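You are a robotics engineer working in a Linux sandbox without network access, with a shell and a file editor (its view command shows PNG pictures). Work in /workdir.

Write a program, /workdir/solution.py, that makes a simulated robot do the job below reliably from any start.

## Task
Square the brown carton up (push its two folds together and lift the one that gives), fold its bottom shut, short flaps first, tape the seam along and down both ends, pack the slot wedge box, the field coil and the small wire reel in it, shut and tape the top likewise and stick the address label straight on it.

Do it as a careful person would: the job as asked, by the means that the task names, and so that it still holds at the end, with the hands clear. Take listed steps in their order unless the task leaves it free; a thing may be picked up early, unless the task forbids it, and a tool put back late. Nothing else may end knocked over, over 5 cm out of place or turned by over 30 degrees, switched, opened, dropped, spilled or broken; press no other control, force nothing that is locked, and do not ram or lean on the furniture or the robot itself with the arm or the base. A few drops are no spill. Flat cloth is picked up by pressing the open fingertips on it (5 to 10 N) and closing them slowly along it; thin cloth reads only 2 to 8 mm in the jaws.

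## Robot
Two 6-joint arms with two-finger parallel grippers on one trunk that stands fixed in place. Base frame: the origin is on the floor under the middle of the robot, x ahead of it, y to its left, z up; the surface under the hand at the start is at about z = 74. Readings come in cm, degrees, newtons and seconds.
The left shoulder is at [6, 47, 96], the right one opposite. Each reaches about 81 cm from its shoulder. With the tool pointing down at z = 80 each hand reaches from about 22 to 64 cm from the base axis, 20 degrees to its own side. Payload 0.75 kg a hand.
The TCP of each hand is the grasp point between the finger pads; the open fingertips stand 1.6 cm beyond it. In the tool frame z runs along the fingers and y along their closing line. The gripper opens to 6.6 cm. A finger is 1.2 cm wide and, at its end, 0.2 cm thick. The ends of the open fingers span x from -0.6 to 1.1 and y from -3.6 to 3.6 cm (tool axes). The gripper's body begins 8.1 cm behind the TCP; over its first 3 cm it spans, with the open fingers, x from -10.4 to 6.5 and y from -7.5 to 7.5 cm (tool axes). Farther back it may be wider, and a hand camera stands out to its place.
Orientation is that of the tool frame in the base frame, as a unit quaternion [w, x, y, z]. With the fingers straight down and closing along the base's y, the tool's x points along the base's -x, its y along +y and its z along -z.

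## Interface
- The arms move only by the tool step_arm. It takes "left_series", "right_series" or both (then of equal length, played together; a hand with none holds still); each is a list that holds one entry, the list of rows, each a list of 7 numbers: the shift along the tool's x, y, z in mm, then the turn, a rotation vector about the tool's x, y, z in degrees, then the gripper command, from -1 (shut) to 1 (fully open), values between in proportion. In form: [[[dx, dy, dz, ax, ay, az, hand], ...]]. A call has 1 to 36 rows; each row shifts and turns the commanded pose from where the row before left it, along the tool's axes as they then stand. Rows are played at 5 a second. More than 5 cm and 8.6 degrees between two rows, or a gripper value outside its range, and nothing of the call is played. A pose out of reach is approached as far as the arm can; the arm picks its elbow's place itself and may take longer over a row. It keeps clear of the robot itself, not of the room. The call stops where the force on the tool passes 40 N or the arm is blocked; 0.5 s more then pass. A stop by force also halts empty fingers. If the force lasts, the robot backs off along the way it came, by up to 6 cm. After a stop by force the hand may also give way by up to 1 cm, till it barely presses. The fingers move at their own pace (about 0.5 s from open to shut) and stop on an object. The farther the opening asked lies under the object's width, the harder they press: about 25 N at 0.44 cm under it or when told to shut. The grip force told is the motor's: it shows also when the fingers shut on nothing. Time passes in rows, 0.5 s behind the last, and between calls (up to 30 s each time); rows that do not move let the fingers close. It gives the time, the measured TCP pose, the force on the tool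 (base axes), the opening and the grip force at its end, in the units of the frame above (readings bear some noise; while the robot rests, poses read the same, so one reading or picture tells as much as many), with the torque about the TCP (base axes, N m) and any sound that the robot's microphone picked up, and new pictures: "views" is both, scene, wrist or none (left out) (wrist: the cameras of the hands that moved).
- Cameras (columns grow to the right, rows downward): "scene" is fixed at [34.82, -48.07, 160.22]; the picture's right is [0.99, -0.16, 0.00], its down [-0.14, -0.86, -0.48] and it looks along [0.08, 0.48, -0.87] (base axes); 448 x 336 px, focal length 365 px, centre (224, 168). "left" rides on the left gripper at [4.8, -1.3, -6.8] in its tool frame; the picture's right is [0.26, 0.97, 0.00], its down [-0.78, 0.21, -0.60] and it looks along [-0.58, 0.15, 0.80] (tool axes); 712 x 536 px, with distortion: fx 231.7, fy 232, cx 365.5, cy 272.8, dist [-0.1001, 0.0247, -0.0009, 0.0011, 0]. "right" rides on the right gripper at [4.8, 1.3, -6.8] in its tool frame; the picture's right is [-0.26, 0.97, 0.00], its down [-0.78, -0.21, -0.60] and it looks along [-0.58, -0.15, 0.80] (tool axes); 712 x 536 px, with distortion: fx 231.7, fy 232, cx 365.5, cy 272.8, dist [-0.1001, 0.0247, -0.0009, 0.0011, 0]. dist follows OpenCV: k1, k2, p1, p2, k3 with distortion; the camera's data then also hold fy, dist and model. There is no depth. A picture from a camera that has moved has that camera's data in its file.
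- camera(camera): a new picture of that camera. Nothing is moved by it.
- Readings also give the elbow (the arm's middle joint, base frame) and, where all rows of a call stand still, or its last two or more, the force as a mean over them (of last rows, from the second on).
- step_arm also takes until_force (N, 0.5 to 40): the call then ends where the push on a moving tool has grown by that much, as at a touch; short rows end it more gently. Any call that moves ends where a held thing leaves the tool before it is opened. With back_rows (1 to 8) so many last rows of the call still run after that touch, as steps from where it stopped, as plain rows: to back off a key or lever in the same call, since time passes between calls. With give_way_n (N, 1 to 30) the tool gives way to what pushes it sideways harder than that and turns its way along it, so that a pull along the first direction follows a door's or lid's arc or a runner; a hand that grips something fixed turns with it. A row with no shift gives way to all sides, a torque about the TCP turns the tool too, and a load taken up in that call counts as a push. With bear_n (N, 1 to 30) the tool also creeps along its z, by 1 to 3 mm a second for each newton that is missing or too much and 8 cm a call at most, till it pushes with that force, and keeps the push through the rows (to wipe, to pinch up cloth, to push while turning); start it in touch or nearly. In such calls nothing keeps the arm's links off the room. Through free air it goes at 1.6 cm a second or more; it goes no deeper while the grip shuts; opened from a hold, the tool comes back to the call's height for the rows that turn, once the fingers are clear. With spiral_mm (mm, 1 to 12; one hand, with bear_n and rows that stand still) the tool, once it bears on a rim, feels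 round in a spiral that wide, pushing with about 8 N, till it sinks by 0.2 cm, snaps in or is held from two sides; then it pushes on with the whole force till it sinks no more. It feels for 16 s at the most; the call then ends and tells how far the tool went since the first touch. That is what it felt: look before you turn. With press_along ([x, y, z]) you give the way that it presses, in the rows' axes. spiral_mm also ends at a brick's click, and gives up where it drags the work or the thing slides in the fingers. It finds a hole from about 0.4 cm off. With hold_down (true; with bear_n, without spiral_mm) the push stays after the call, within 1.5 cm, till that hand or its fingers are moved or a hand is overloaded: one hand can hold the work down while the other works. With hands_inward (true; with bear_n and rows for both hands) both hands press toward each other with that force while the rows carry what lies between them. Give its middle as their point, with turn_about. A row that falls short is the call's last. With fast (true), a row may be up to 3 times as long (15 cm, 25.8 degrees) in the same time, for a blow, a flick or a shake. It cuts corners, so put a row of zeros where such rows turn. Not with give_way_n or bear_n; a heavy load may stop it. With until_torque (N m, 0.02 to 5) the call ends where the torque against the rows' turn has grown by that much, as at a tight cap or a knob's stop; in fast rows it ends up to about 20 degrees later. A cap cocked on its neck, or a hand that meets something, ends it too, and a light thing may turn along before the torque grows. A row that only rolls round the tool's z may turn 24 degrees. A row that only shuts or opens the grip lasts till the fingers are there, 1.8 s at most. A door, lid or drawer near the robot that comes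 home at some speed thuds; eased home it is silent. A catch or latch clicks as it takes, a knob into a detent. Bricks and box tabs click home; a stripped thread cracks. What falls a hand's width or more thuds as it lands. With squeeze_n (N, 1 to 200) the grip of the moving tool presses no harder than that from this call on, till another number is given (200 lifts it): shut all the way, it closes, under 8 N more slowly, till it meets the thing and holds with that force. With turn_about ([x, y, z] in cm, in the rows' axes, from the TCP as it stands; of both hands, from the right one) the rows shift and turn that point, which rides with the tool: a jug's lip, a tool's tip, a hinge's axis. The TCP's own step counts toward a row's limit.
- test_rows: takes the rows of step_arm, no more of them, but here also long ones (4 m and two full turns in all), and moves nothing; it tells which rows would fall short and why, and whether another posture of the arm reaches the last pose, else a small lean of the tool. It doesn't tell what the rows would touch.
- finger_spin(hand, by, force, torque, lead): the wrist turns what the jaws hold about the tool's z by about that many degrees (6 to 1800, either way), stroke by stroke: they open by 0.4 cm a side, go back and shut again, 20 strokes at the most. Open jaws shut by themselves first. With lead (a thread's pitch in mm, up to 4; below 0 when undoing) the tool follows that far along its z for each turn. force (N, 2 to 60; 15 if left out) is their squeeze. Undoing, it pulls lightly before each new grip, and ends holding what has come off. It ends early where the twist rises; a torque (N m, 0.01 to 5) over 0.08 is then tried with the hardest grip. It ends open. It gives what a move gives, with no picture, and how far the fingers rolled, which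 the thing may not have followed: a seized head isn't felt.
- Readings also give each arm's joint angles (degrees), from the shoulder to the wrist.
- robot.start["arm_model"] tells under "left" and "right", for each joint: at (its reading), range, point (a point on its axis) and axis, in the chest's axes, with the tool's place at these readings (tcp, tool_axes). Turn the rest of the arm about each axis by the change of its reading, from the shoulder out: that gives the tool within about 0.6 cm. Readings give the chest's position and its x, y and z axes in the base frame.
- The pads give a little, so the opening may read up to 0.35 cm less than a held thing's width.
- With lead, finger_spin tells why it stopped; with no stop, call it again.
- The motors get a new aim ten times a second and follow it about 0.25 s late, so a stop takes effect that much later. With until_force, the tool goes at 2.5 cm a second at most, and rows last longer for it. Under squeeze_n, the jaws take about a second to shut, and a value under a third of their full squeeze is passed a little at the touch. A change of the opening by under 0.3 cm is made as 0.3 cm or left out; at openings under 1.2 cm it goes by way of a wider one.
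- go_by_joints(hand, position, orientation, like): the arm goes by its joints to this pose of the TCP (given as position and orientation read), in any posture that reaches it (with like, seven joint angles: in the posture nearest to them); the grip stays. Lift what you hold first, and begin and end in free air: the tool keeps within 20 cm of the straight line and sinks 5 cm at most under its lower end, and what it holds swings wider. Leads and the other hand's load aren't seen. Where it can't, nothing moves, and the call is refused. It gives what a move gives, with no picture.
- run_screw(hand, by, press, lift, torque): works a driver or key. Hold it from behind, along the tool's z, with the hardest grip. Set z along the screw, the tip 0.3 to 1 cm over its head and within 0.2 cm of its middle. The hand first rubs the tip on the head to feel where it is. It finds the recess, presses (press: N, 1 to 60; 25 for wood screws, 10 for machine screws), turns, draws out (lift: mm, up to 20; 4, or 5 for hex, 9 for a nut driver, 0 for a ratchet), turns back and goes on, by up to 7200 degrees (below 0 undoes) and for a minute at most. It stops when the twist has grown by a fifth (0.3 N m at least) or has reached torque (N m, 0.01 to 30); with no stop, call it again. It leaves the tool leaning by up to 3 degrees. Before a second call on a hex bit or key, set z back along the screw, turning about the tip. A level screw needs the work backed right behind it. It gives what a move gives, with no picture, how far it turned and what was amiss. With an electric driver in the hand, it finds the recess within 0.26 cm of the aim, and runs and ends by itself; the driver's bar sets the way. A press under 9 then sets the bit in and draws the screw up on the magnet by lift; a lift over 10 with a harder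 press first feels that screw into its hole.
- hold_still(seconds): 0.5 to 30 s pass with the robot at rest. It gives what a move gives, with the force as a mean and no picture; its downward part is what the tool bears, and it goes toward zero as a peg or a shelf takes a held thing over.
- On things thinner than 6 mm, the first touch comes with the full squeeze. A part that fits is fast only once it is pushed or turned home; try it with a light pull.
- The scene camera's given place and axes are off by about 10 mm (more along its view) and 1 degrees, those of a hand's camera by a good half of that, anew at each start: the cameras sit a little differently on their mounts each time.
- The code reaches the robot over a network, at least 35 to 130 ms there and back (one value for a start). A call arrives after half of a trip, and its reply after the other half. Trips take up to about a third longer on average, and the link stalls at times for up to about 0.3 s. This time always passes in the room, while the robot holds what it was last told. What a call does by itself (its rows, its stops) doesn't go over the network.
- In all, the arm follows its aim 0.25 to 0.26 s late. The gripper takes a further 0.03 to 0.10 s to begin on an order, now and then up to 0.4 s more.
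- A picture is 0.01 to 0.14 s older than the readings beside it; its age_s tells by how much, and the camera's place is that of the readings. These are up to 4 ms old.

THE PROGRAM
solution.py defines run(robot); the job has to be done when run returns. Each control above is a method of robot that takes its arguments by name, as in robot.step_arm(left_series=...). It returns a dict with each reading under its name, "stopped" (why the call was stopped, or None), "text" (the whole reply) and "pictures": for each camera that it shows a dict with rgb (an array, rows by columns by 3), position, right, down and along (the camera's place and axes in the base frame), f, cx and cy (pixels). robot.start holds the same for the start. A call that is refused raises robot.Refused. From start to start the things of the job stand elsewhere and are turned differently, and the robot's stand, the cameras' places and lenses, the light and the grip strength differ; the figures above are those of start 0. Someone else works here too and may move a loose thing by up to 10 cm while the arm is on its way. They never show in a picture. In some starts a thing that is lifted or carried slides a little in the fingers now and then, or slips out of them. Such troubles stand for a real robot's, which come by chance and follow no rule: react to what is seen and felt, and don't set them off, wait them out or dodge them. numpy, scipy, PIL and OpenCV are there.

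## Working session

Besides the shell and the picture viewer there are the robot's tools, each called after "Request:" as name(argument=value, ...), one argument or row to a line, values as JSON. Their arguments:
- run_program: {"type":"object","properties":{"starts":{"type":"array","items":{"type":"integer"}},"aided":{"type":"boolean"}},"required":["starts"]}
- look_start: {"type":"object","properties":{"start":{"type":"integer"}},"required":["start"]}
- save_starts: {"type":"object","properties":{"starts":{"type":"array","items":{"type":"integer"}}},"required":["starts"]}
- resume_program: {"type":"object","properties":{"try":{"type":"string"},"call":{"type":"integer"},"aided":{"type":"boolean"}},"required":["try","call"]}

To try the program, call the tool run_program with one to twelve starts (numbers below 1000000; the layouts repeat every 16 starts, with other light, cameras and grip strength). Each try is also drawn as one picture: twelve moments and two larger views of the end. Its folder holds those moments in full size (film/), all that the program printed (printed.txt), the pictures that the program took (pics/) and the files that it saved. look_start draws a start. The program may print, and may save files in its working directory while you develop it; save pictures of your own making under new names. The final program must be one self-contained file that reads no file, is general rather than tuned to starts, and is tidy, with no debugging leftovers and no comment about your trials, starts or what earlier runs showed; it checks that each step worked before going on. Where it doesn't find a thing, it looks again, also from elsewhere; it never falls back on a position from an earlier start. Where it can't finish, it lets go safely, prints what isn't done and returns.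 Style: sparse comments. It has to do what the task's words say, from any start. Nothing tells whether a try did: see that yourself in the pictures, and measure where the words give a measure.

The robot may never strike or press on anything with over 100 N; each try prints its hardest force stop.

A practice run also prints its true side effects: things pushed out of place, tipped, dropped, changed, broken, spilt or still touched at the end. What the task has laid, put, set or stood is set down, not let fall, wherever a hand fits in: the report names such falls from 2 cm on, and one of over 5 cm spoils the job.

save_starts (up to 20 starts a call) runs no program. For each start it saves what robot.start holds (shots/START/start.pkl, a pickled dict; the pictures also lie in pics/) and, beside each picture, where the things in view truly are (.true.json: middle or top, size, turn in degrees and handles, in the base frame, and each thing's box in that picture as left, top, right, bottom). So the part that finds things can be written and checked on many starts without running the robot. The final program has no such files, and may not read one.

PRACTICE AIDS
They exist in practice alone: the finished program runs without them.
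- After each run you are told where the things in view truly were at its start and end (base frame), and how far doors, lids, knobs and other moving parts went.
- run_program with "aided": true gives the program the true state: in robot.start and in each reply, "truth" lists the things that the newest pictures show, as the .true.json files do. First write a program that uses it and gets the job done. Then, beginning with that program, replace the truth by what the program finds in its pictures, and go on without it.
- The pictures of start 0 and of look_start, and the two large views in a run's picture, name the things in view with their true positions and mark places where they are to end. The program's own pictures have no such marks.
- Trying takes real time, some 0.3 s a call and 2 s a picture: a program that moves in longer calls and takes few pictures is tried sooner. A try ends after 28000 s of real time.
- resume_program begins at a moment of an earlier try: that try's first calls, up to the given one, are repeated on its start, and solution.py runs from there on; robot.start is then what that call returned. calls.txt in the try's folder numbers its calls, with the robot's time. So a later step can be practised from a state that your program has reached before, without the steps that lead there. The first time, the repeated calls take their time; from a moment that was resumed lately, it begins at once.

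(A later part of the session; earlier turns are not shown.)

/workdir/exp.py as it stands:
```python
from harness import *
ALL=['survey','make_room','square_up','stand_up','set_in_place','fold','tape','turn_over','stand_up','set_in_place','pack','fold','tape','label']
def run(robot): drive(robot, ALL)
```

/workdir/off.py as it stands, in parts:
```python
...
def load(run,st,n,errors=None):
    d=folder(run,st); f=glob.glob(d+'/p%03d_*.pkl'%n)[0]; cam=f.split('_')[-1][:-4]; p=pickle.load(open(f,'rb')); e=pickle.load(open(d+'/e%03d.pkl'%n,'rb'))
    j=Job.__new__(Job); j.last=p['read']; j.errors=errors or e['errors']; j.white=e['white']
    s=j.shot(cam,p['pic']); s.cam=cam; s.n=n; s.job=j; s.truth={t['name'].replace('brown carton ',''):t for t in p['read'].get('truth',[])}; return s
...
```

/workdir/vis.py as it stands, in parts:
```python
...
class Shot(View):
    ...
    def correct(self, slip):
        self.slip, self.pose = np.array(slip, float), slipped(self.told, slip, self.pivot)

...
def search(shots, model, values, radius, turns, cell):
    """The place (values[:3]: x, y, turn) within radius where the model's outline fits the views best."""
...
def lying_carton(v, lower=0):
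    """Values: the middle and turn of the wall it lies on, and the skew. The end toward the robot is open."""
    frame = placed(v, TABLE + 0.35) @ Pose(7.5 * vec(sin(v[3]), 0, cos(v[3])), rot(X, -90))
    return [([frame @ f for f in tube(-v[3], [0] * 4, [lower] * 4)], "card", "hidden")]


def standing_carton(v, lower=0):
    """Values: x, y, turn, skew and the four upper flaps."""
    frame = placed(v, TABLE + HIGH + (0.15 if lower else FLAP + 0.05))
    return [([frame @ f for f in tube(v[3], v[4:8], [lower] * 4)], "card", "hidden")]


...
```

View /workdir/tmp/a.png

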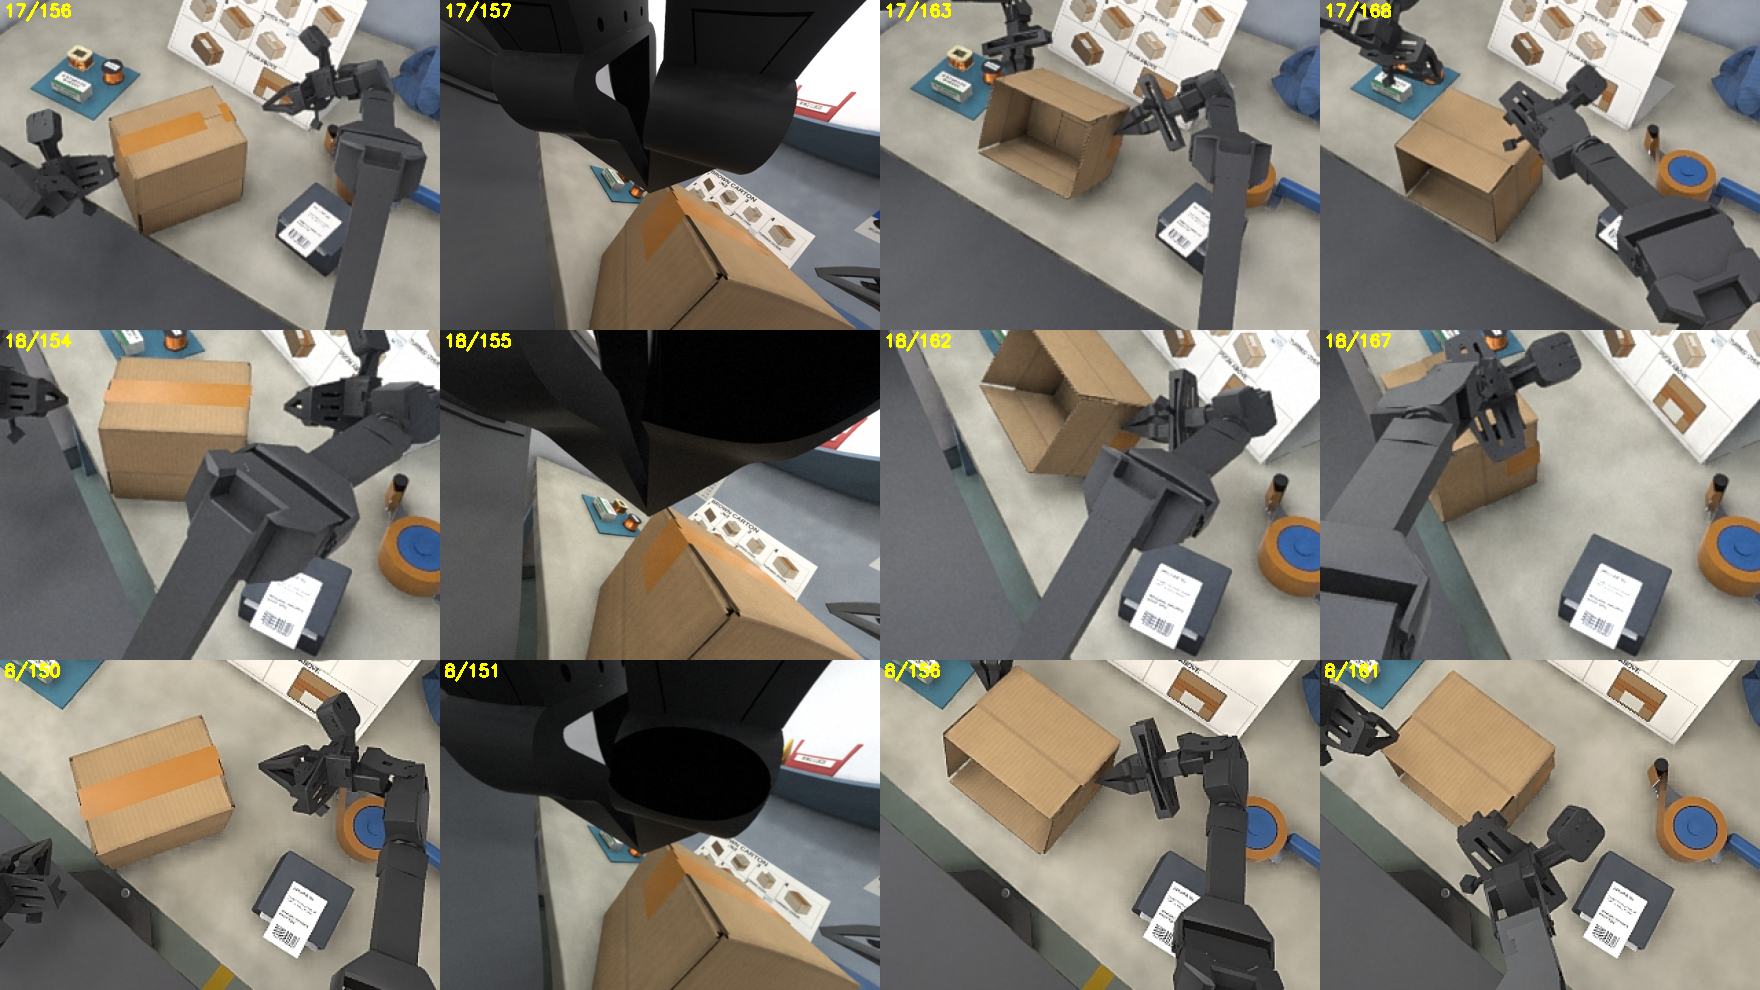

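```bash
cd /workdir && for s in 16 17 18 19 21 23 24 26 27; do echo "=== $s"; sed -n '/>> tape/,/checkpoint/p' runs/079_start$s/log.txt | python3 -c "
import sys,re
o=[]
for l in sys.stdin:
    if 'heard' in l: o.append(l.split()[0]+':'+''.join(w.strip()[0] for w in l.split('heard:')[1].split(',')))
    if 'stopped' in l or 'out of reach' in l: o.append(l.split()[0]+':STOP')
    if 'ROLLER' in l: o.append(l.split()[1]+l.split('true ')[1].strip().replace(' tq ','t'))
    if 'FIT box' in l and l.count(' ')<30 and 'TRUE' not in l: o.append('FIT'+l.split(']')[1]+']'+l.split('grade')[1][:5])
    if 'signs' in l: o.append(l.split('#')[0].strip())
    if 'put back' in l: o.append('back'+l.split('pe gun')[1].split('lag')[0])
print(' '.join(o))"; done
```

```text
=== 16
FIT [0.6 -0.1 0.6 -0.7 -17.3 -1.1] 0.66 start[-18.0 -6.0 5.1]t-0.2 #116:r wall[-12.2 -0.3 -4.5]t0.8 #118:r #119:r landed[-7.2 -0.1 1.0]t-0.3 #121:r bear[-4.1 0.3 1.1]t-0.3 #125:rrr bear[3.2 -0.1 1.2]t0.9 #129:r bear[5.7 -0.3 1.1]t1.2 #131:r beyond[16.9 0.1 -3.8]t-0.6 #134:r down[11.8 -0.9 -5.6]t-1.0 #136:s cut[12.8 -1.2 -4.5]t-0.8
=== 17
FIT [0.3 -0.1 0.5 -0.3 -15.3 -0.2] 0.59 start[-17.7 -5.6 4.8]t-0.2 #116:r wall[-12.3 -0.2 -4.1]t0.9 #118:r landed[-7.7 0.0 1.1]t-0.2 bear[-4.8 0.1 1.1]t-0.2 #123:sr #125:rrr bear[3.5 -0.3 1.2]t0.8 #129:r bear[5.8 -0.5 1.1]t1.0 #131:r beyond[16.2 0.3 -3.0]t-0.4 #134:r down[11.9 -0.6 -5.4]t-1.2 #136:s cut[13.0 -0.6 -4.5]t-0.9 back [57.1 -37.4 76.9] yaw 88 tilt 0  ~ signs [0.23, 0.6, 0.62, 0.57, 0.52, 0.33, 0.84]
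=== 18
FIT [0.3 -0.1 0.5 -0.3 -16.4 -1.4] 0.61 start[-17.6 -6.6 4.4]t-0.2 #114:r wall[-12.3 -0.5 -4.4]t0.9 #116:rr landed[-7.1 -0.0 1.1]t-0.3 #119:r bear[-4.0 0.2 1.1]t-0.2 #123:rrr bear[3.7 -0.2 1.2]t0.8 #127:r bear[6.3 -0.2 1.1]t1.1 #129:r beyond[15.1 0.1 -2.3]t-0.6 #132:r down[12.0 -0.7 -5.6]t-1.1 #134:s cut[13.0 -0.9 -4.3]t-0.9 back [60.8 -40.1 76.9] yaw 95 tilt 0  ~ signs [0.66, 0.66, 0.37, 0.31, 0.39, 0.38, 0.83]
=== 19
FIT [0.3 -0.0 0.1 0.2 -18.9 -0.8] 0.67 start[-18.3 -6.8 5.3]t-0.1 wall[-12.1 -0.3 -4.8]t0.7 #115:r #116:r landed[-7.1 -0.4 1.0]t-0.3 #118:r bear[-4.1 -0.2 1.0]t-0.2 #122:rrr bear[3.0 -0.4 1.2]t0.6 #126:r bear[5.4 -0.7 1.3]t1.0 #128:r beyond[16.6 -0.4 -4.2]t-0.6 #131:r down[11.9 -1.0 -6.5]t-1.2 #133:s cut[13.0 -1.4 -4.4]t-0.8
=== 21
FIT [0.3 0.0 0.5 -0.7 -16.9 -1.4] 0.49 start[-17.9 -6.6 5.6]t-0.1 wall[-12.4 -6.3 -4.1]t0.6 FIT [0.2 0.2 0.3 0.1 -15.9 -1.5] 0.54 start[-17.8 -6.5 4.7]t-0.1 #125:r wall[-12.3 -0.7 -4.5]t1.0 #127:r #128:r landed[-6.9 -0.4 1.2]t-0.3 #130:r bear[-4.2 -0.1 1.1]t-0.2 #134:rrr bear[3.4 -0.1 1.1]t0.7 #138:r bear[5.6 -0.4 1.2]t1.1 #140:r beyond[16.8 0.1 -3.6]t-0.6 #143:r down[11.9 -0.6 -6.0]t-1.3 #145:s cut[13.0 -0.6 -4.4]t-0.9 back [57.2 -38.4 76.9] yaw 88 tilt 0  ~ signs [0.71, 0.68, 0.51, 0.44, 0.51, 0.4, 0.84]
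=== 23
FIT [-0.0 0.1 0.1 0.9 0.3 0.4] 0.63 start[-17.9 -0.5 4.2]t-0.1 #111:r wall[-12.3 -0.6 -4.6]t0.6 #113:r #114:r landed[-7.5 -0.2 1.0]t-0.1 #116:r bear[-4.5 -0.2 1.1]t-0.2 #120:rrrr bear[4.0 -0.4 1.2]t0.7 #124:r bear[6.3 -0.7 1.2]t0.8 #126:r beyond[13.5 -0.3 -0.9]t-0.6 #129:r down[12.0 -0.5 -5.2]t-1.2 #131:s cut[12.9 -0.8 -4.5]t-0.9 back [56.1 -39.1 76.9] yaw 85 tilt 0  ~ signs [0.71, 0.64, 0.36, 0.35, 0.44, 0.48, 0.85]
=== 24
FIT [0.2 0.2 0.0 -0.6 -15.7 -1.1] 0.55 start[-17.5 -5.9 4.6]t-0.2 #113:r wall[-12.3 -0.5 -4.8]t1.0 #115:r #116:r landed[-7.5 -0.3 1.1]t-0.3 #118:r bear[-4.4 -0.0 1.1]t-0.2 #122:rrr bear[3.0 -0.2 1.2]t0.9 #126:r bear[5.7 -0.1 1.1]t1.2 #128:r beyond[16.5 0.4 -3.8]t-0.6 #131:r down[11.9 -0.6 -6.0]t-1.2 #133:s cut[13.0 -0.7 -4.5]t-0.8 back [57.1 -38.8 76.9] yaw 92 tilt 0  ~ signs [0.64, 0.67, 0.38, 0.34, 0.4, 0.47, 0.85]
=== 26
FIT [0.5 -0.1 0.2 -0.7 -15.3 -0.8] 0.57 start[-17.7 -5.6 4.6]t-0.3 #113:r wall[-12.1 -0.3 -4.6]t0.7 #115:r #116:r landed[-7.1 -0.0 1.1]t-0.2 bear[-4.3 0.3 1.1]t-0.2 #120:r #122:rrrr bear[3.5 0.1 1.2]t0.6 #126:r bear[6.1 -0.1 1.1]t1.0 #128:r beyond[15.5 0.6 -2.7]t-0.6 #131:r down[12.1 0.3 -7.0]t-1.4 #133:s cut[13.3 -0.2 -4.6]t-0.8 back [57.7 -39.7 76.9] yaw 81 tilt 0  ~ signs [0.66, 0.6, 0.57, 0.56, 0.54, 0.4, 0.85]
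=== 27
FIT [0.1 -0.0 0.1 0.4 -2.1 -0.5] 0.73 start[-18.5 -1.6 4.0]t-0.1 #114:r wall[-12.4 -0.8 -4.9]t1.1 #116:r #117:rr landed[-7.4 -0.3 1.1]t-0.1 #119:r bear[-4.4 -0.4 1.1]t-0.2 #123:rrr bear[4.0 -0.5 1.2]t0.7 #127:r bear[6.1 -0.5 1.2]t0.9 #129:r beyond[13.9 -0.1 -1.2]t-0.7 #132:r down[12.0 -0.4 -5.3]t-1.2 #134:s cut[13.2 -0.9 -4.5]t-0.9 back [55.8 -35.2 76.9] yaw 89 tilt 0  ~ signs [0.67, 0.69, 0.36, 0.33, 0.41, 0.36, 0.85]
```

```bash
cd /workdir && grep -h "FIT lying_gun" runs/079_start18/log.txt | cut -c1-160; sed -n '/~ wall/,/~ bear #126/p' runs/079_start17/log.txt | cut -c1-120 | head -14; python3 - <<'EOF'
from off import *
def both(run,st,ns,near):
    S=[load(run,st,n) for n in ns]; j=S[0].job
    ms=lambda v: standing_carton(v,90); ml=lambda v: lying_carton(v,90)
    out=[]
    for m,g,d in ((ms,vec(*near,90,0,0,0,0,0),(3,3,10,5,15,15,15,15)),(ml,vec(*near,90,0),(3,3,10,12))):
        for s in S: s.correct(s.effect@j.errors.mean)
        sc,v=search(S,m,g,12,range(-18,19,6),1.0); f=Fit(j.errors,S,m,v,d,reach=2.5)
        out.append('score %.0f grade %.2f n %d %s'%(sc,f.grade,f.count,f1(f.values[:3])))
    print(run,st,ns,' | '.join(out))
both(79,18,[182,183,184],(36,0)); both(79,21,[191,192,193],(36,0)); both(79,17,[183,184,185],(36,0)); both(78,8,[176,177,178],(36,0))
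both(79,18,[167,168,169],(42,0)); both(78,8,[161,162,163],(42,0))
EOF
```

```text
   FIT lying_gun [4, 8] [59.6 -39.9 98.8] grade 0.82 [[124, 172], [374, 436]] surprise 3 TRUE blue tape [59.4 -39.9] 98
   FIT lying_gun [99, 100] [59.5 -39.9 98.6] grade 0.83 [[276, 282], [250, 350]] surprise 10 TRUE blue tape [59.4 -39.9] 98
   ~ wall #117  | carton [30.9 -10.2 86.6] yaw -32 tilt 90 pe gun [49.2 -12.3 102.2] yaw -9 tilt 91 lag [-0.2 0.1 -0.5] 
#118 mv t=157.9 | R[46.9 -10.9 113.7] F[-6 -8 -9] w2.2 heard: rip
#119 mv t=160.5 | R[44.4 -9.5 114.0] F[14 11 6] w2.2
   ~ landed #120  | carton [30.9 -10.3 86.6] yaw -32 tilt 90 pe gun [45.7 -10.4 107.3] yaw 0 tilt 90 lag [-0.2 0.1 -0.5]
#121 mv t=162.3 | R[40.0 -7.1 114.0] F[11 12 7] w2.2
   ~ bear #122  | carton [30.9 -10.3 86.6] yaw -32 tilt 90 pe gun [41.9 -8.3 107.7] yaw -24 tilt 91 lag [-0.2 0.1 -0.5] 
#123 mv t=165.3 | L[36.2 9.9 97.3] F[7 -12 0] w6.6 heard: snap, rip
#124 mv t=170.7 | L[41.4 4.4 97.2] F[-15 11 -3] w6.6
#125 mv t=175.8 | R[21.1 4.4 108.1] F[1 -13 0] w2.2 heard: rip, rip, rip
   ~ bear #126  | carton [30.8 -10.2 86.6] yaw -32 tilt 90 pe gun [25.7 2.0 106.1] yaw -29 tilt 91 lag [-0.1 0.1 -0.0] [
79 18 [182, 183, 184] score 72 grade 0.81 n 353 [40.9 0.0 98.9] | score 76 grade 0.97 n 405 [45.7 1.0 98.4]
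79 21 [191, 192, 193] score 72 grade 0.69 n 412 [36.3 2.1 85.3] | score 67 grade 0.90 n 350 [41.0 1.3 85.7]
79 17 [183, 184, 185] score 81 grade 0.88 n 414 [42.4 2.3 88.1] | score 36 grade 0.59 n 266 [47.1 2.0 88.3]
78 8 [176, 177, 178] score 84 grade 0.88 n 370 [33.7 -0.0 88.9] | score 59 grade 0.79 n 346 [37.1 0.3 89.0]
79 18 [167, 168, 169] score 51 grade 0.76 n 398 [31.7 1.1 94.7] | score 115 grade 0.96 n 531 [34.9 1.0 92.5]
78 8 [161, 162, 163] score 101 grade 0.70 n 545 [39.3 0.6 90.9] | score 150 grade 0.90 n 726 [44.0 0.6 90.5]
```

```bash
cd /workdir; wc -l core.py vis.py job.py harness.py exp.py dry.py off.py; cat core.py
```

```text
  407 core.py
  391 vis.py
  665 job.py
   84 harness.py
    3 exp.py
   50 dry.py
   16 off.py
 1616 total
import re
import numpy as np
import cv2
from scipy.linalg import block_diag
from scipy.spatial.transform import Rotation

HANDS = ("left", "right")
X, Y, Z = np.eye(3)
DOWN = np.diag([-1.0, 1.0, -1.0])


class Failed(Exception):
    pass


# ---------------------------------------------------------------- geometry

def vec(*a):
    return np.array(a, float)


def cos(degrees):
    return np.cos(np.radians(degrees))


def sin(degrees):
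    return np.sin(np.radians(degrees))


def unit(v):
    v = np.asarray(v, float)
    return v / np.linalg.norm(v)


def rot(axis, degrees):
    return Rotation.from_rotvec(unit(axis) * degrees, degrees=True).as_matrix()


def rotvec(R):
    return Rotation.from_matrix(R).as_rotvec(degrees=True)


def from_rotvec(v):
    return Rotation.from_rotvec(v, degrees=True).as_matrix()


def heading(v):
    return np.degrees(np.arctan2(v[1], v[0]))


def wrap(a, period=360.0):
    return (a + period / 2) % period - period / 2


def tool(z, y):
    """Tool axes with the fingers along z, closing as nearly as possible along y."""
    z = unit(z)
    y = unit(y - z * np.dot(y, z))
    return np.column_stack([np.cross(y, z), y, z])


class Pose:
    """A place and axes; for a hand also the force it is to push with there."""

    def __init__(self, p=(0, 0, 0), R=np.eye(3), push=(0, 0, 0)):
        self.p, self.R, self.push = np.array(p, float), np.array(R, float), np.array(push, float)

    def pushing(self, force):
        return Pose(self.p, self.R, force)

    def __matmul__(self, o):
        if isinstance(o, Pose):
            return Pose(self.p + self.R @ o.p, self.R @ o.R)
        return self.p + np.asarray(o, float) @ self.R.T

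    def __add__(self, shift):
        return Pose(self.p + shift, self.R, self.push)

    def __sub__(self, shift):
        return Pose(self.p - shift, self.R, self.push)

    def inv(self):
        return Pose(-self.R.T @ self.p, self.R.T)

    def back(self, cm):
        return self + self.R[:, 2] * -cm

    def turned(self, axis, degrees, about=None):
        about = self.p if about is None else about
        Q = rot(axis, degrees)
        return Pose(about + Q @ (self.p - about), Q @ self.R, self.push)

    def toward(self, o, t):
        return Pose(self.p + t * (o.p - self.p), self.R @ from_rotvec(t * rotvec(self.R.T @ o.R)),
                    self.push + t * (o.push - self.push))

    def gap(self, o):
        return np.linalg.norm(o.p - self.p), np.linalg.norm(rotvec(self.R.T @ o.R))


def slipped(pose, slip, pivot):
    Q = from_rotvec(slip[3:])
    return Pose(pivot + slip[:3] + Q @ (pose.p - pivot), Q @ pose.R, pose.push)


# ---------------------------------------------------------------- arms

UPPER, UPPER_BEND, FORE, HAND_LEN = 30.59, 11.2, 30.0, 20.0
LIMITS = np.array([[-175, 175], [-104, 70], [2, 178], [-175, 175], [-105, 126], [-175, 175]], float)


def side(hand):
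    return 1 if hand == "left" else -1


def shoulder(hand):
    return vec(6, 47 * side(hand), 96)


def joints_for(hand, pose, near=None):
    """Joint angles that reach the pose: those next to `near`, else with the wrist bent the usual way."""
    s = -side(hand)
    w = pose.p - HAND_LEN * pose.R[:, 2] - shoulder(hand)
    d = np.linalg.norm(w)
    if d > UPPER + FORE - 0.05:
        return None
    az = heading(w)
    slope = np.degrees(np.arctan2(np.hypot(w[0], w[1]), w[2]))
    a = np.degrees(np.arccos(np.clip((UPPER ** 2 + d * d - FORE ** 2) / (2 * UPPER * d), -1, 1)))
    b = np.degrees(np.arccos(np.clip((FORE ** 2 + d * d - UPPER ** 2) / (2 * FORE * d), -1, 1)))
    q2 = slope - a - UPPER_BEND
    M = (rot(Z, az) @ rot(Y, slope + b)).T @ pose.R
    bend = np.degrees(np.arccos(np.clip(M[2, 2], -1, 1)))
    r1, r2 = heading(M[:, 2]), np.degrees(np.arctan2(M[2, 1], -M[2, 0]))
    both = [vec(s * az, q2, slope + b - q2, wrap(s * r1 + k), m * bend, wrap(s * r2 + k))
            for k, m in ((0, 1), (180, -1))]
    if near is None:
        return both[0]
    for q in both:
        q[[3, 5]] = near[[3, 5]] + wrap(q[[3, 5]] - near[[3, 5]])
    return min(both, key=lambda q: np.abs(q - near)[3:].sum())


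def arm_frames(hand, q):
    """Tool pose, and each joint's axis and a point on it."""
    s = -side(hand)
    R1 = rot(Z, s * q[0])
    elbow = shoulder(hand) + UPPER * (R1 @ rot(Y, q[1] + UPPER_BEND))[:, 2]
    R3 = R1 @ rot(Y, q[1] + q[2])
    wrist = elbow + FORE * R3[:, 2]
    R5 = R3 @ rot(Z, s * q[3]) @ rot(Y, q[4])
    axes = np.array([s * Z, R1[:, 1], R1[:, 1], s * R3[:, 2], R5[:, 1], s * R5[:, 2]])
    points = np.array([shoulder(hand), shoulder(hand), elbow, wrist, wrist, wrist])
    return Pose(wrist + HAND_LEN * R5[:, 2], R5 @ rot(Z, s * q[5])), axes, points


def joint_room(q):
    return -99.0 if q is None else float(np.minimum(q - LIMITS[:, 0], LIMITS[:, 1] - q).min())


def swing(hand, q0, goal):
    """Poses from the joints q0 to the goal: the TCP goes straight while the wrist joints turn evenly."""
    q1 = joints_for(hand, goal)
    if joint_room(q1) < 0:
        raise Failed(f"the {hand} hand cannot reach {np.round(goal.p)}")
    p0, way = arm_frames(hand, q0)[0].p, []
    for t in np.linspace(0, 1, 13)[1:-1]:
        q = q0 + t * (q1 - q0)
        for _ in range(6):
            pose, axes, points = arm_frames(hand, q)
            J = np.radians(np.cross(axes[:3], pose.p - points[:3]).T)
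            q[:3] += np.linalg.solve(J.T @ J + 0.003 * np.eye(3), J.T @ (p0 + t * (goal.p - p0) - pose.p))
            q[2] = max(q[2], 22)
        way.append(arm_frames(hand, q)[0])
    return way + [goal]


def grip_for(width):
    return float(np.clip(width / 3.3 - 1, -1, 1))


TIP = vec(0.3, 0, 1.6)
STICTION = vec(0.17, 0.62, 0.45, 0.17, 0.15, 0.13)
SAG = vec(0, 0.020, 0.023, 0.04, 0.035, 0.03)
GIVE = vec(0.787, 0.2, 0.2, 0.743, 0.35, 1.5) / 100


def command_for(hand, q, drift, push=(0, 0, 0), load=None):
    """The pose to ask for so that the soft joints, moving the ways in `drift`, come to rest at q."""
    pose, axes, points = arm_frames(hand, q)
    lever = np.einsum("ij,ij->i", axes, np.cross(pose @ vec(-1.5, 0, -11) - points, -Z))
    torque = np.einsum("ij,ij->i", axes, np.cross(pose @ (TIP if load is None else load[2]) - points, push))
    if load is not None:
        torque += np.einsum("ij,ij->i", axes, np.cross(pose @ load[1] - points, load[0] * Z))
    return arm_frames(hand, q + STICTION * drift - SAG * lever + GIVE * torque)[0]


def turning(axes, arms):
    """What turns about the axes do to a point at the end of the arms."""
    return np.vstack([np.radians(np.cross(axes, arms)).T, axes.T])


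class Errors:
    """What the readings hide: the scene camera's place and, per arm, its joints' zeros, its seat and its camera."""
    AT = {"left": 6, "right": 24}

    def __init__(self):
        arm = [0.7, 0.7, 0.7, 4, 2, 4] + [0.5, 0.5, 0.4, 0.6, 0.6, 0.8] + [0.5] * 6
        self.mean, self.spread = np.zeros(42), np.diag(vec(0.7, 0.7, 1, 0.7, 0.7, 0.7, *arm, *arm) ** 2)

    def on_tool(self, hand, q):
        pose, axes, points = arm_frames(hand, q)
        effect = np.zeros((6, 42))
        effect[:, self.AT[hand]:][:, :12] = np.hstack([turning(axes, pose.p - points), np.eye(6, 3),
                                                       turning(np.eye(3), pose.p - shoulder(hand))])
        return effect

    def on_camera(self, hand, pose, eye):
        effect = np.zeros((6, 42))
        effect[:, self.AT[hand] + 12:][:, :6] = np.hstack([np.eye(6, 3) @ pose.R, turning(pose.R.T, pose.p - eye)])
        return effect


class Rig:
    """Turns true poses into rows, making up for the readings' errors and the joints' sag and friction."""

    def __init__(self, robot):
        self.robot, self.last, self.errors = robot, robot.start, Errors()
        self.grip, self.heard = {h: 1.0 for h in HANDS}, []
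        self.drift = {h: np.zeros(6) for h in HANDS}
        self.load = {h: None for h in HANDS}
        self.wanted = {h: self.read(h) for h in HANDS}
        self.asked = {h: command_for(h, self.joints(h), 0) for h in HANDS}

    def read(self, hand):
        w, x, y, z = self.last[hand + "_orientation"]
        return Pose(self.last[hand + "_position"], Rotation.from_quat([x, y, z, w]).as_matrix())

    def joints(self, hand):
        return np.delete(np.array(self.last[hand + "_joint angles"], float), 2)

    def width(self, hand):
        return self.last[hand + "_gripper_width"]

    def truly(self, hand, pose):
        return slipped(pose, self.errors.on_tool(hand, self.joints(hand)) @ self.errors.mean, pose.p)

    def at(self, hand):
        return self.truly(hand, self.read(hand))

    def aim(self, hand):
        return self.truly(hand, self.wanted[hand])

    def touching(self, hand):
        """Where the hand has come to rest on something; further moves and pushes count from there."""
        self.wanted[hand] = self.read(hand).pushing(self.wanted[hand].push)
        return self.at(hand)

    def as_read(self, hand, pose, near=None):
        """The reading at which the hand is truly at the pose, and its joints."""
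        q = joints_for(hand, pose, near)
        for _ in range(2):
            if q is None:
                raise Failed(f"the {hand} hand cannot reach {np.round(pose.p)}")
            read = slipped(pose, -self.errors.on_tool(hand, q) @ self.errors.mean, pose.p)
            q = joints_for(hand, read, q)
        return read, q

    def call(self, name, **kw):
        self.last = getattr(self.robot, name)(**kw)
        self.heard += re.findall("rip|snap", "".join(re.findall("heard:.*", self.last["text"])))
        return self.last

    def move(self, **kw):
        """Play waypoints (left=..., right=...): each a Pose, a grip value or (Pose, grip)."""
        ways = {}
        for h in [h for h in HANDS if h in kw]:
            items, ways[h] = kw.pop(h), []
            pose, grip, q = self.wanted[h], self.grip[h], self.joints(h)
            for item in items if isinstance(items, list) else [items]:
                for part in item if isinstance(item, tuple) else (item,):
                    if isinstance(part, Pose):
                        pose, q = self.as_read(h, part, q)
                    else:
                        grip = part
                ways[h].append((pose, grip))
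        return self.follow(ways, **kw)

    def follow(self, ways, speed=12.0, spin=32.0, rest=0, **kw):
        now = {h: (self.wanted[h], self.grip[h]) for h in ways}
        steps = {h: [] for h in ways}
        for i in range(max(map(len, ways.values()))):
            goal, n = {h: w[min(i, len(w) - 1)] for h, w in ways.items()}, 1
            for h in ways:
                cm, deg = now[h][0].gap(goal[h][0])
                newtons = np.linalg.norm(goal[h][0].push - now[h][0].push)
                n = max(n, int(np.ceil(max(cm * 5 / speed, deg * 5 / spin, newtons / 5) - 1e-6)))
            for h in ways:
                steps[h] += [(now[h][0].toward(goal[h][0], (k + 1) / n), goal[h][1]) for k in range(n)]
            now = goal
        rows = {h: self.compensate(h, steps[h] + [now[h]] * rest) for h in ways}
        total = len(next(iter(rows.values())))
        size = int(np.ceil(total / np.ceil(total / 36)))
        return all(self.play({h: r[i:i + size] for h, r in rows.items()}, **kw) for i in range(0, total, size))

    def wanted_joints(self, hand):
        q = joints_for(hand, self.wanted[hand], self.joints(hand))
        return self.joints(hand) if q is None else q

    def compensate(self, hand, steps):
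        q, drift, asked, out = self.wanted_joints(hand), self.drift[hand], self.asked[hand], []
        for pose, grip in steps:
            new = joints_for(hand, pose, q)
            if joint_room(new) < 0:
                raise Failed(f"the {hand} hand cannot reach {np.round(pose.p)}")
            drift = np.clip(drift + (new - q) / 0.12, -1, 1)
            q, want = new, command_for(hand, new, drift, pose.push, self.load[hand])
            cm, deg = asked.gap(want)
            asked = asked.toward(want, 1 / max(1, cm / 4.95, deg / 8.5))
            out.append((asked, grip, pose, drift))
        return out

    def play(self, rows, **kw):
        for h, chunk in rows.items():
            poses = [self.asked[h]] + [row[0] for row in chunk]
            shifts = [a.inv() @ b for a, b in zip(poses, poses[1:])]
            kw[h + "_series"] = [[[float(v) for v in (*(10 * d.p), *rotvec(d.R), row[1])]
                                  for d, row in zip(shifts, chunk)]]
        reply = self.call("step_arm", views="none", **kw)
        cut = bool(reply["stopped"]) or "commanded pose" in reply["text"] or "out of reach" in reply["text"]
        for h, chunk in rows.items():
            self.asked[h], self.grip[h], self.wanted[h], self.drift[h] = chunk[-1]
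        if cut:
            self.learn(*rows, gain=1)
        return not cut

    def learn(self, *hands, gain=0.8):
        """In free air: take what is left of the error into the idea of the commanded pose."""
        for h in hands:
            q = joints_for(h, self.read(h), self.joints(h))
            q = self.joints(h) if q is None else q
            self.asked[h] = self.asked[h].toward(command_for(h, q, self.drift[h], load=self.load[h]), gain)
            self.wanted[h] = self.read(h)

    def settle(self, hands, tol):
        goals = {h: self.wanted[h] for h in hands}
        self.learn(*hands)
        for _ in range(3 if tol else 0):
            off = {h: [(g, self.grip[h])] for h, g in goals.items()
                   if self.read(h).gap(g)[0] > tol or self.read(h).gap(g)[1] > 5 * tol}
            if not off:
                break
            self.follow(off)
            self.learn(*off)

    def go(self, tol=None, **kw):
        """A move through free air; with tol, repeated until the readings are that near the goal."""
        done = self.move(**kw)
        self.settle([h for h in HANDS if h in kw], tol)
        return done

    def travel(self, grip=None, tol=None, speed=20, **goals):
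        """A free move that may turn the hands far."""
        ways = {h: [(pose, self.grip[h] if grip is None else grip)
                    for pose in swing(h, self.wanted_joints(h), self.as_read(h, goal)[0])] for h, goal in goals.items()}
        done = self.follow(ways, speed=speed, spin=38)
        self.settle(list(goals), tol)
        return done


# ---------------------------------------------------------------- cameras

class View:
    """One picture with its lens and place."""

    def __init__(self, pic):
        self.rgb = np.asarray(pic["rgb"])
        U, _, V = np.linalg.svd(np.column_stack([pic["right"], pic["down"], pic["along"]]))
        self.pose = Pose(pic["position"], U @ V)
        self.K = np.array([[pic["f"], 0, pic["cx"]], [0, pic.get("fy", pic["f"]), pic["cy"]], [0, 0, 1.0]])
        self.dist = np.array(pic.get("dist", np.zeros(5)), float)

    def project(self, points):
        c = self.pose.inv() @ points
        depth = np.maximum(c[..., 2], 1e-3)
        x, y = c[..., 0] / depth, c[..., 1] / depth
        k1, k2, p1, p2, k3 = self.dist
        r = np.minimum(x * x + y * y, 9.0)
        s = 1 + r * (k1 + r * (k2 + r * k3))
        xd = x * s + 2 * p1 * x * y + p2 * (r + 2 * x * x)
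        yd = y * s + p1 * (r + 2 * y * y) + 2 * p2 * x * y
        return np.stack([self.K[0, 2] + self.K[0, 0] * xd, self.K[1, 2] + self.K[1, 1] * yd], -1)

    def rays(self, pixels):
        pixels = np.asarray(pixels, float)
        xy = cv2.undistortPointsIter(pixels.reshape(-1, 1, 2), self.K, self.dist, None, None,
                                     (cv2.TERM_CRITERIA_COUNT, 25, 0)).reshape(-1, 2)
        d = np.column_stack([xy, np.ones(len(xy))]) @ self.pose.R.T
        return (d / np.linalg.norm(d, axis=1, keepdims=True)).reshape(pixels.shape[:-1] + (3,))

    def on_level(self, pixels, z):
        d = self.rays(pixels)
        return self.pose.p + d * ((z - self.pose.p[2]) / d[..., 2:])

    def sample(self, points, image=None):
        uv = np.clip(self.project(points), -1e4, 1e4).astype(np.float32)
        return cv2.remap(self.rgb if image is None else image, uv[..., 0], uv[..., 1], cv2.INTER_LINEAR)
```

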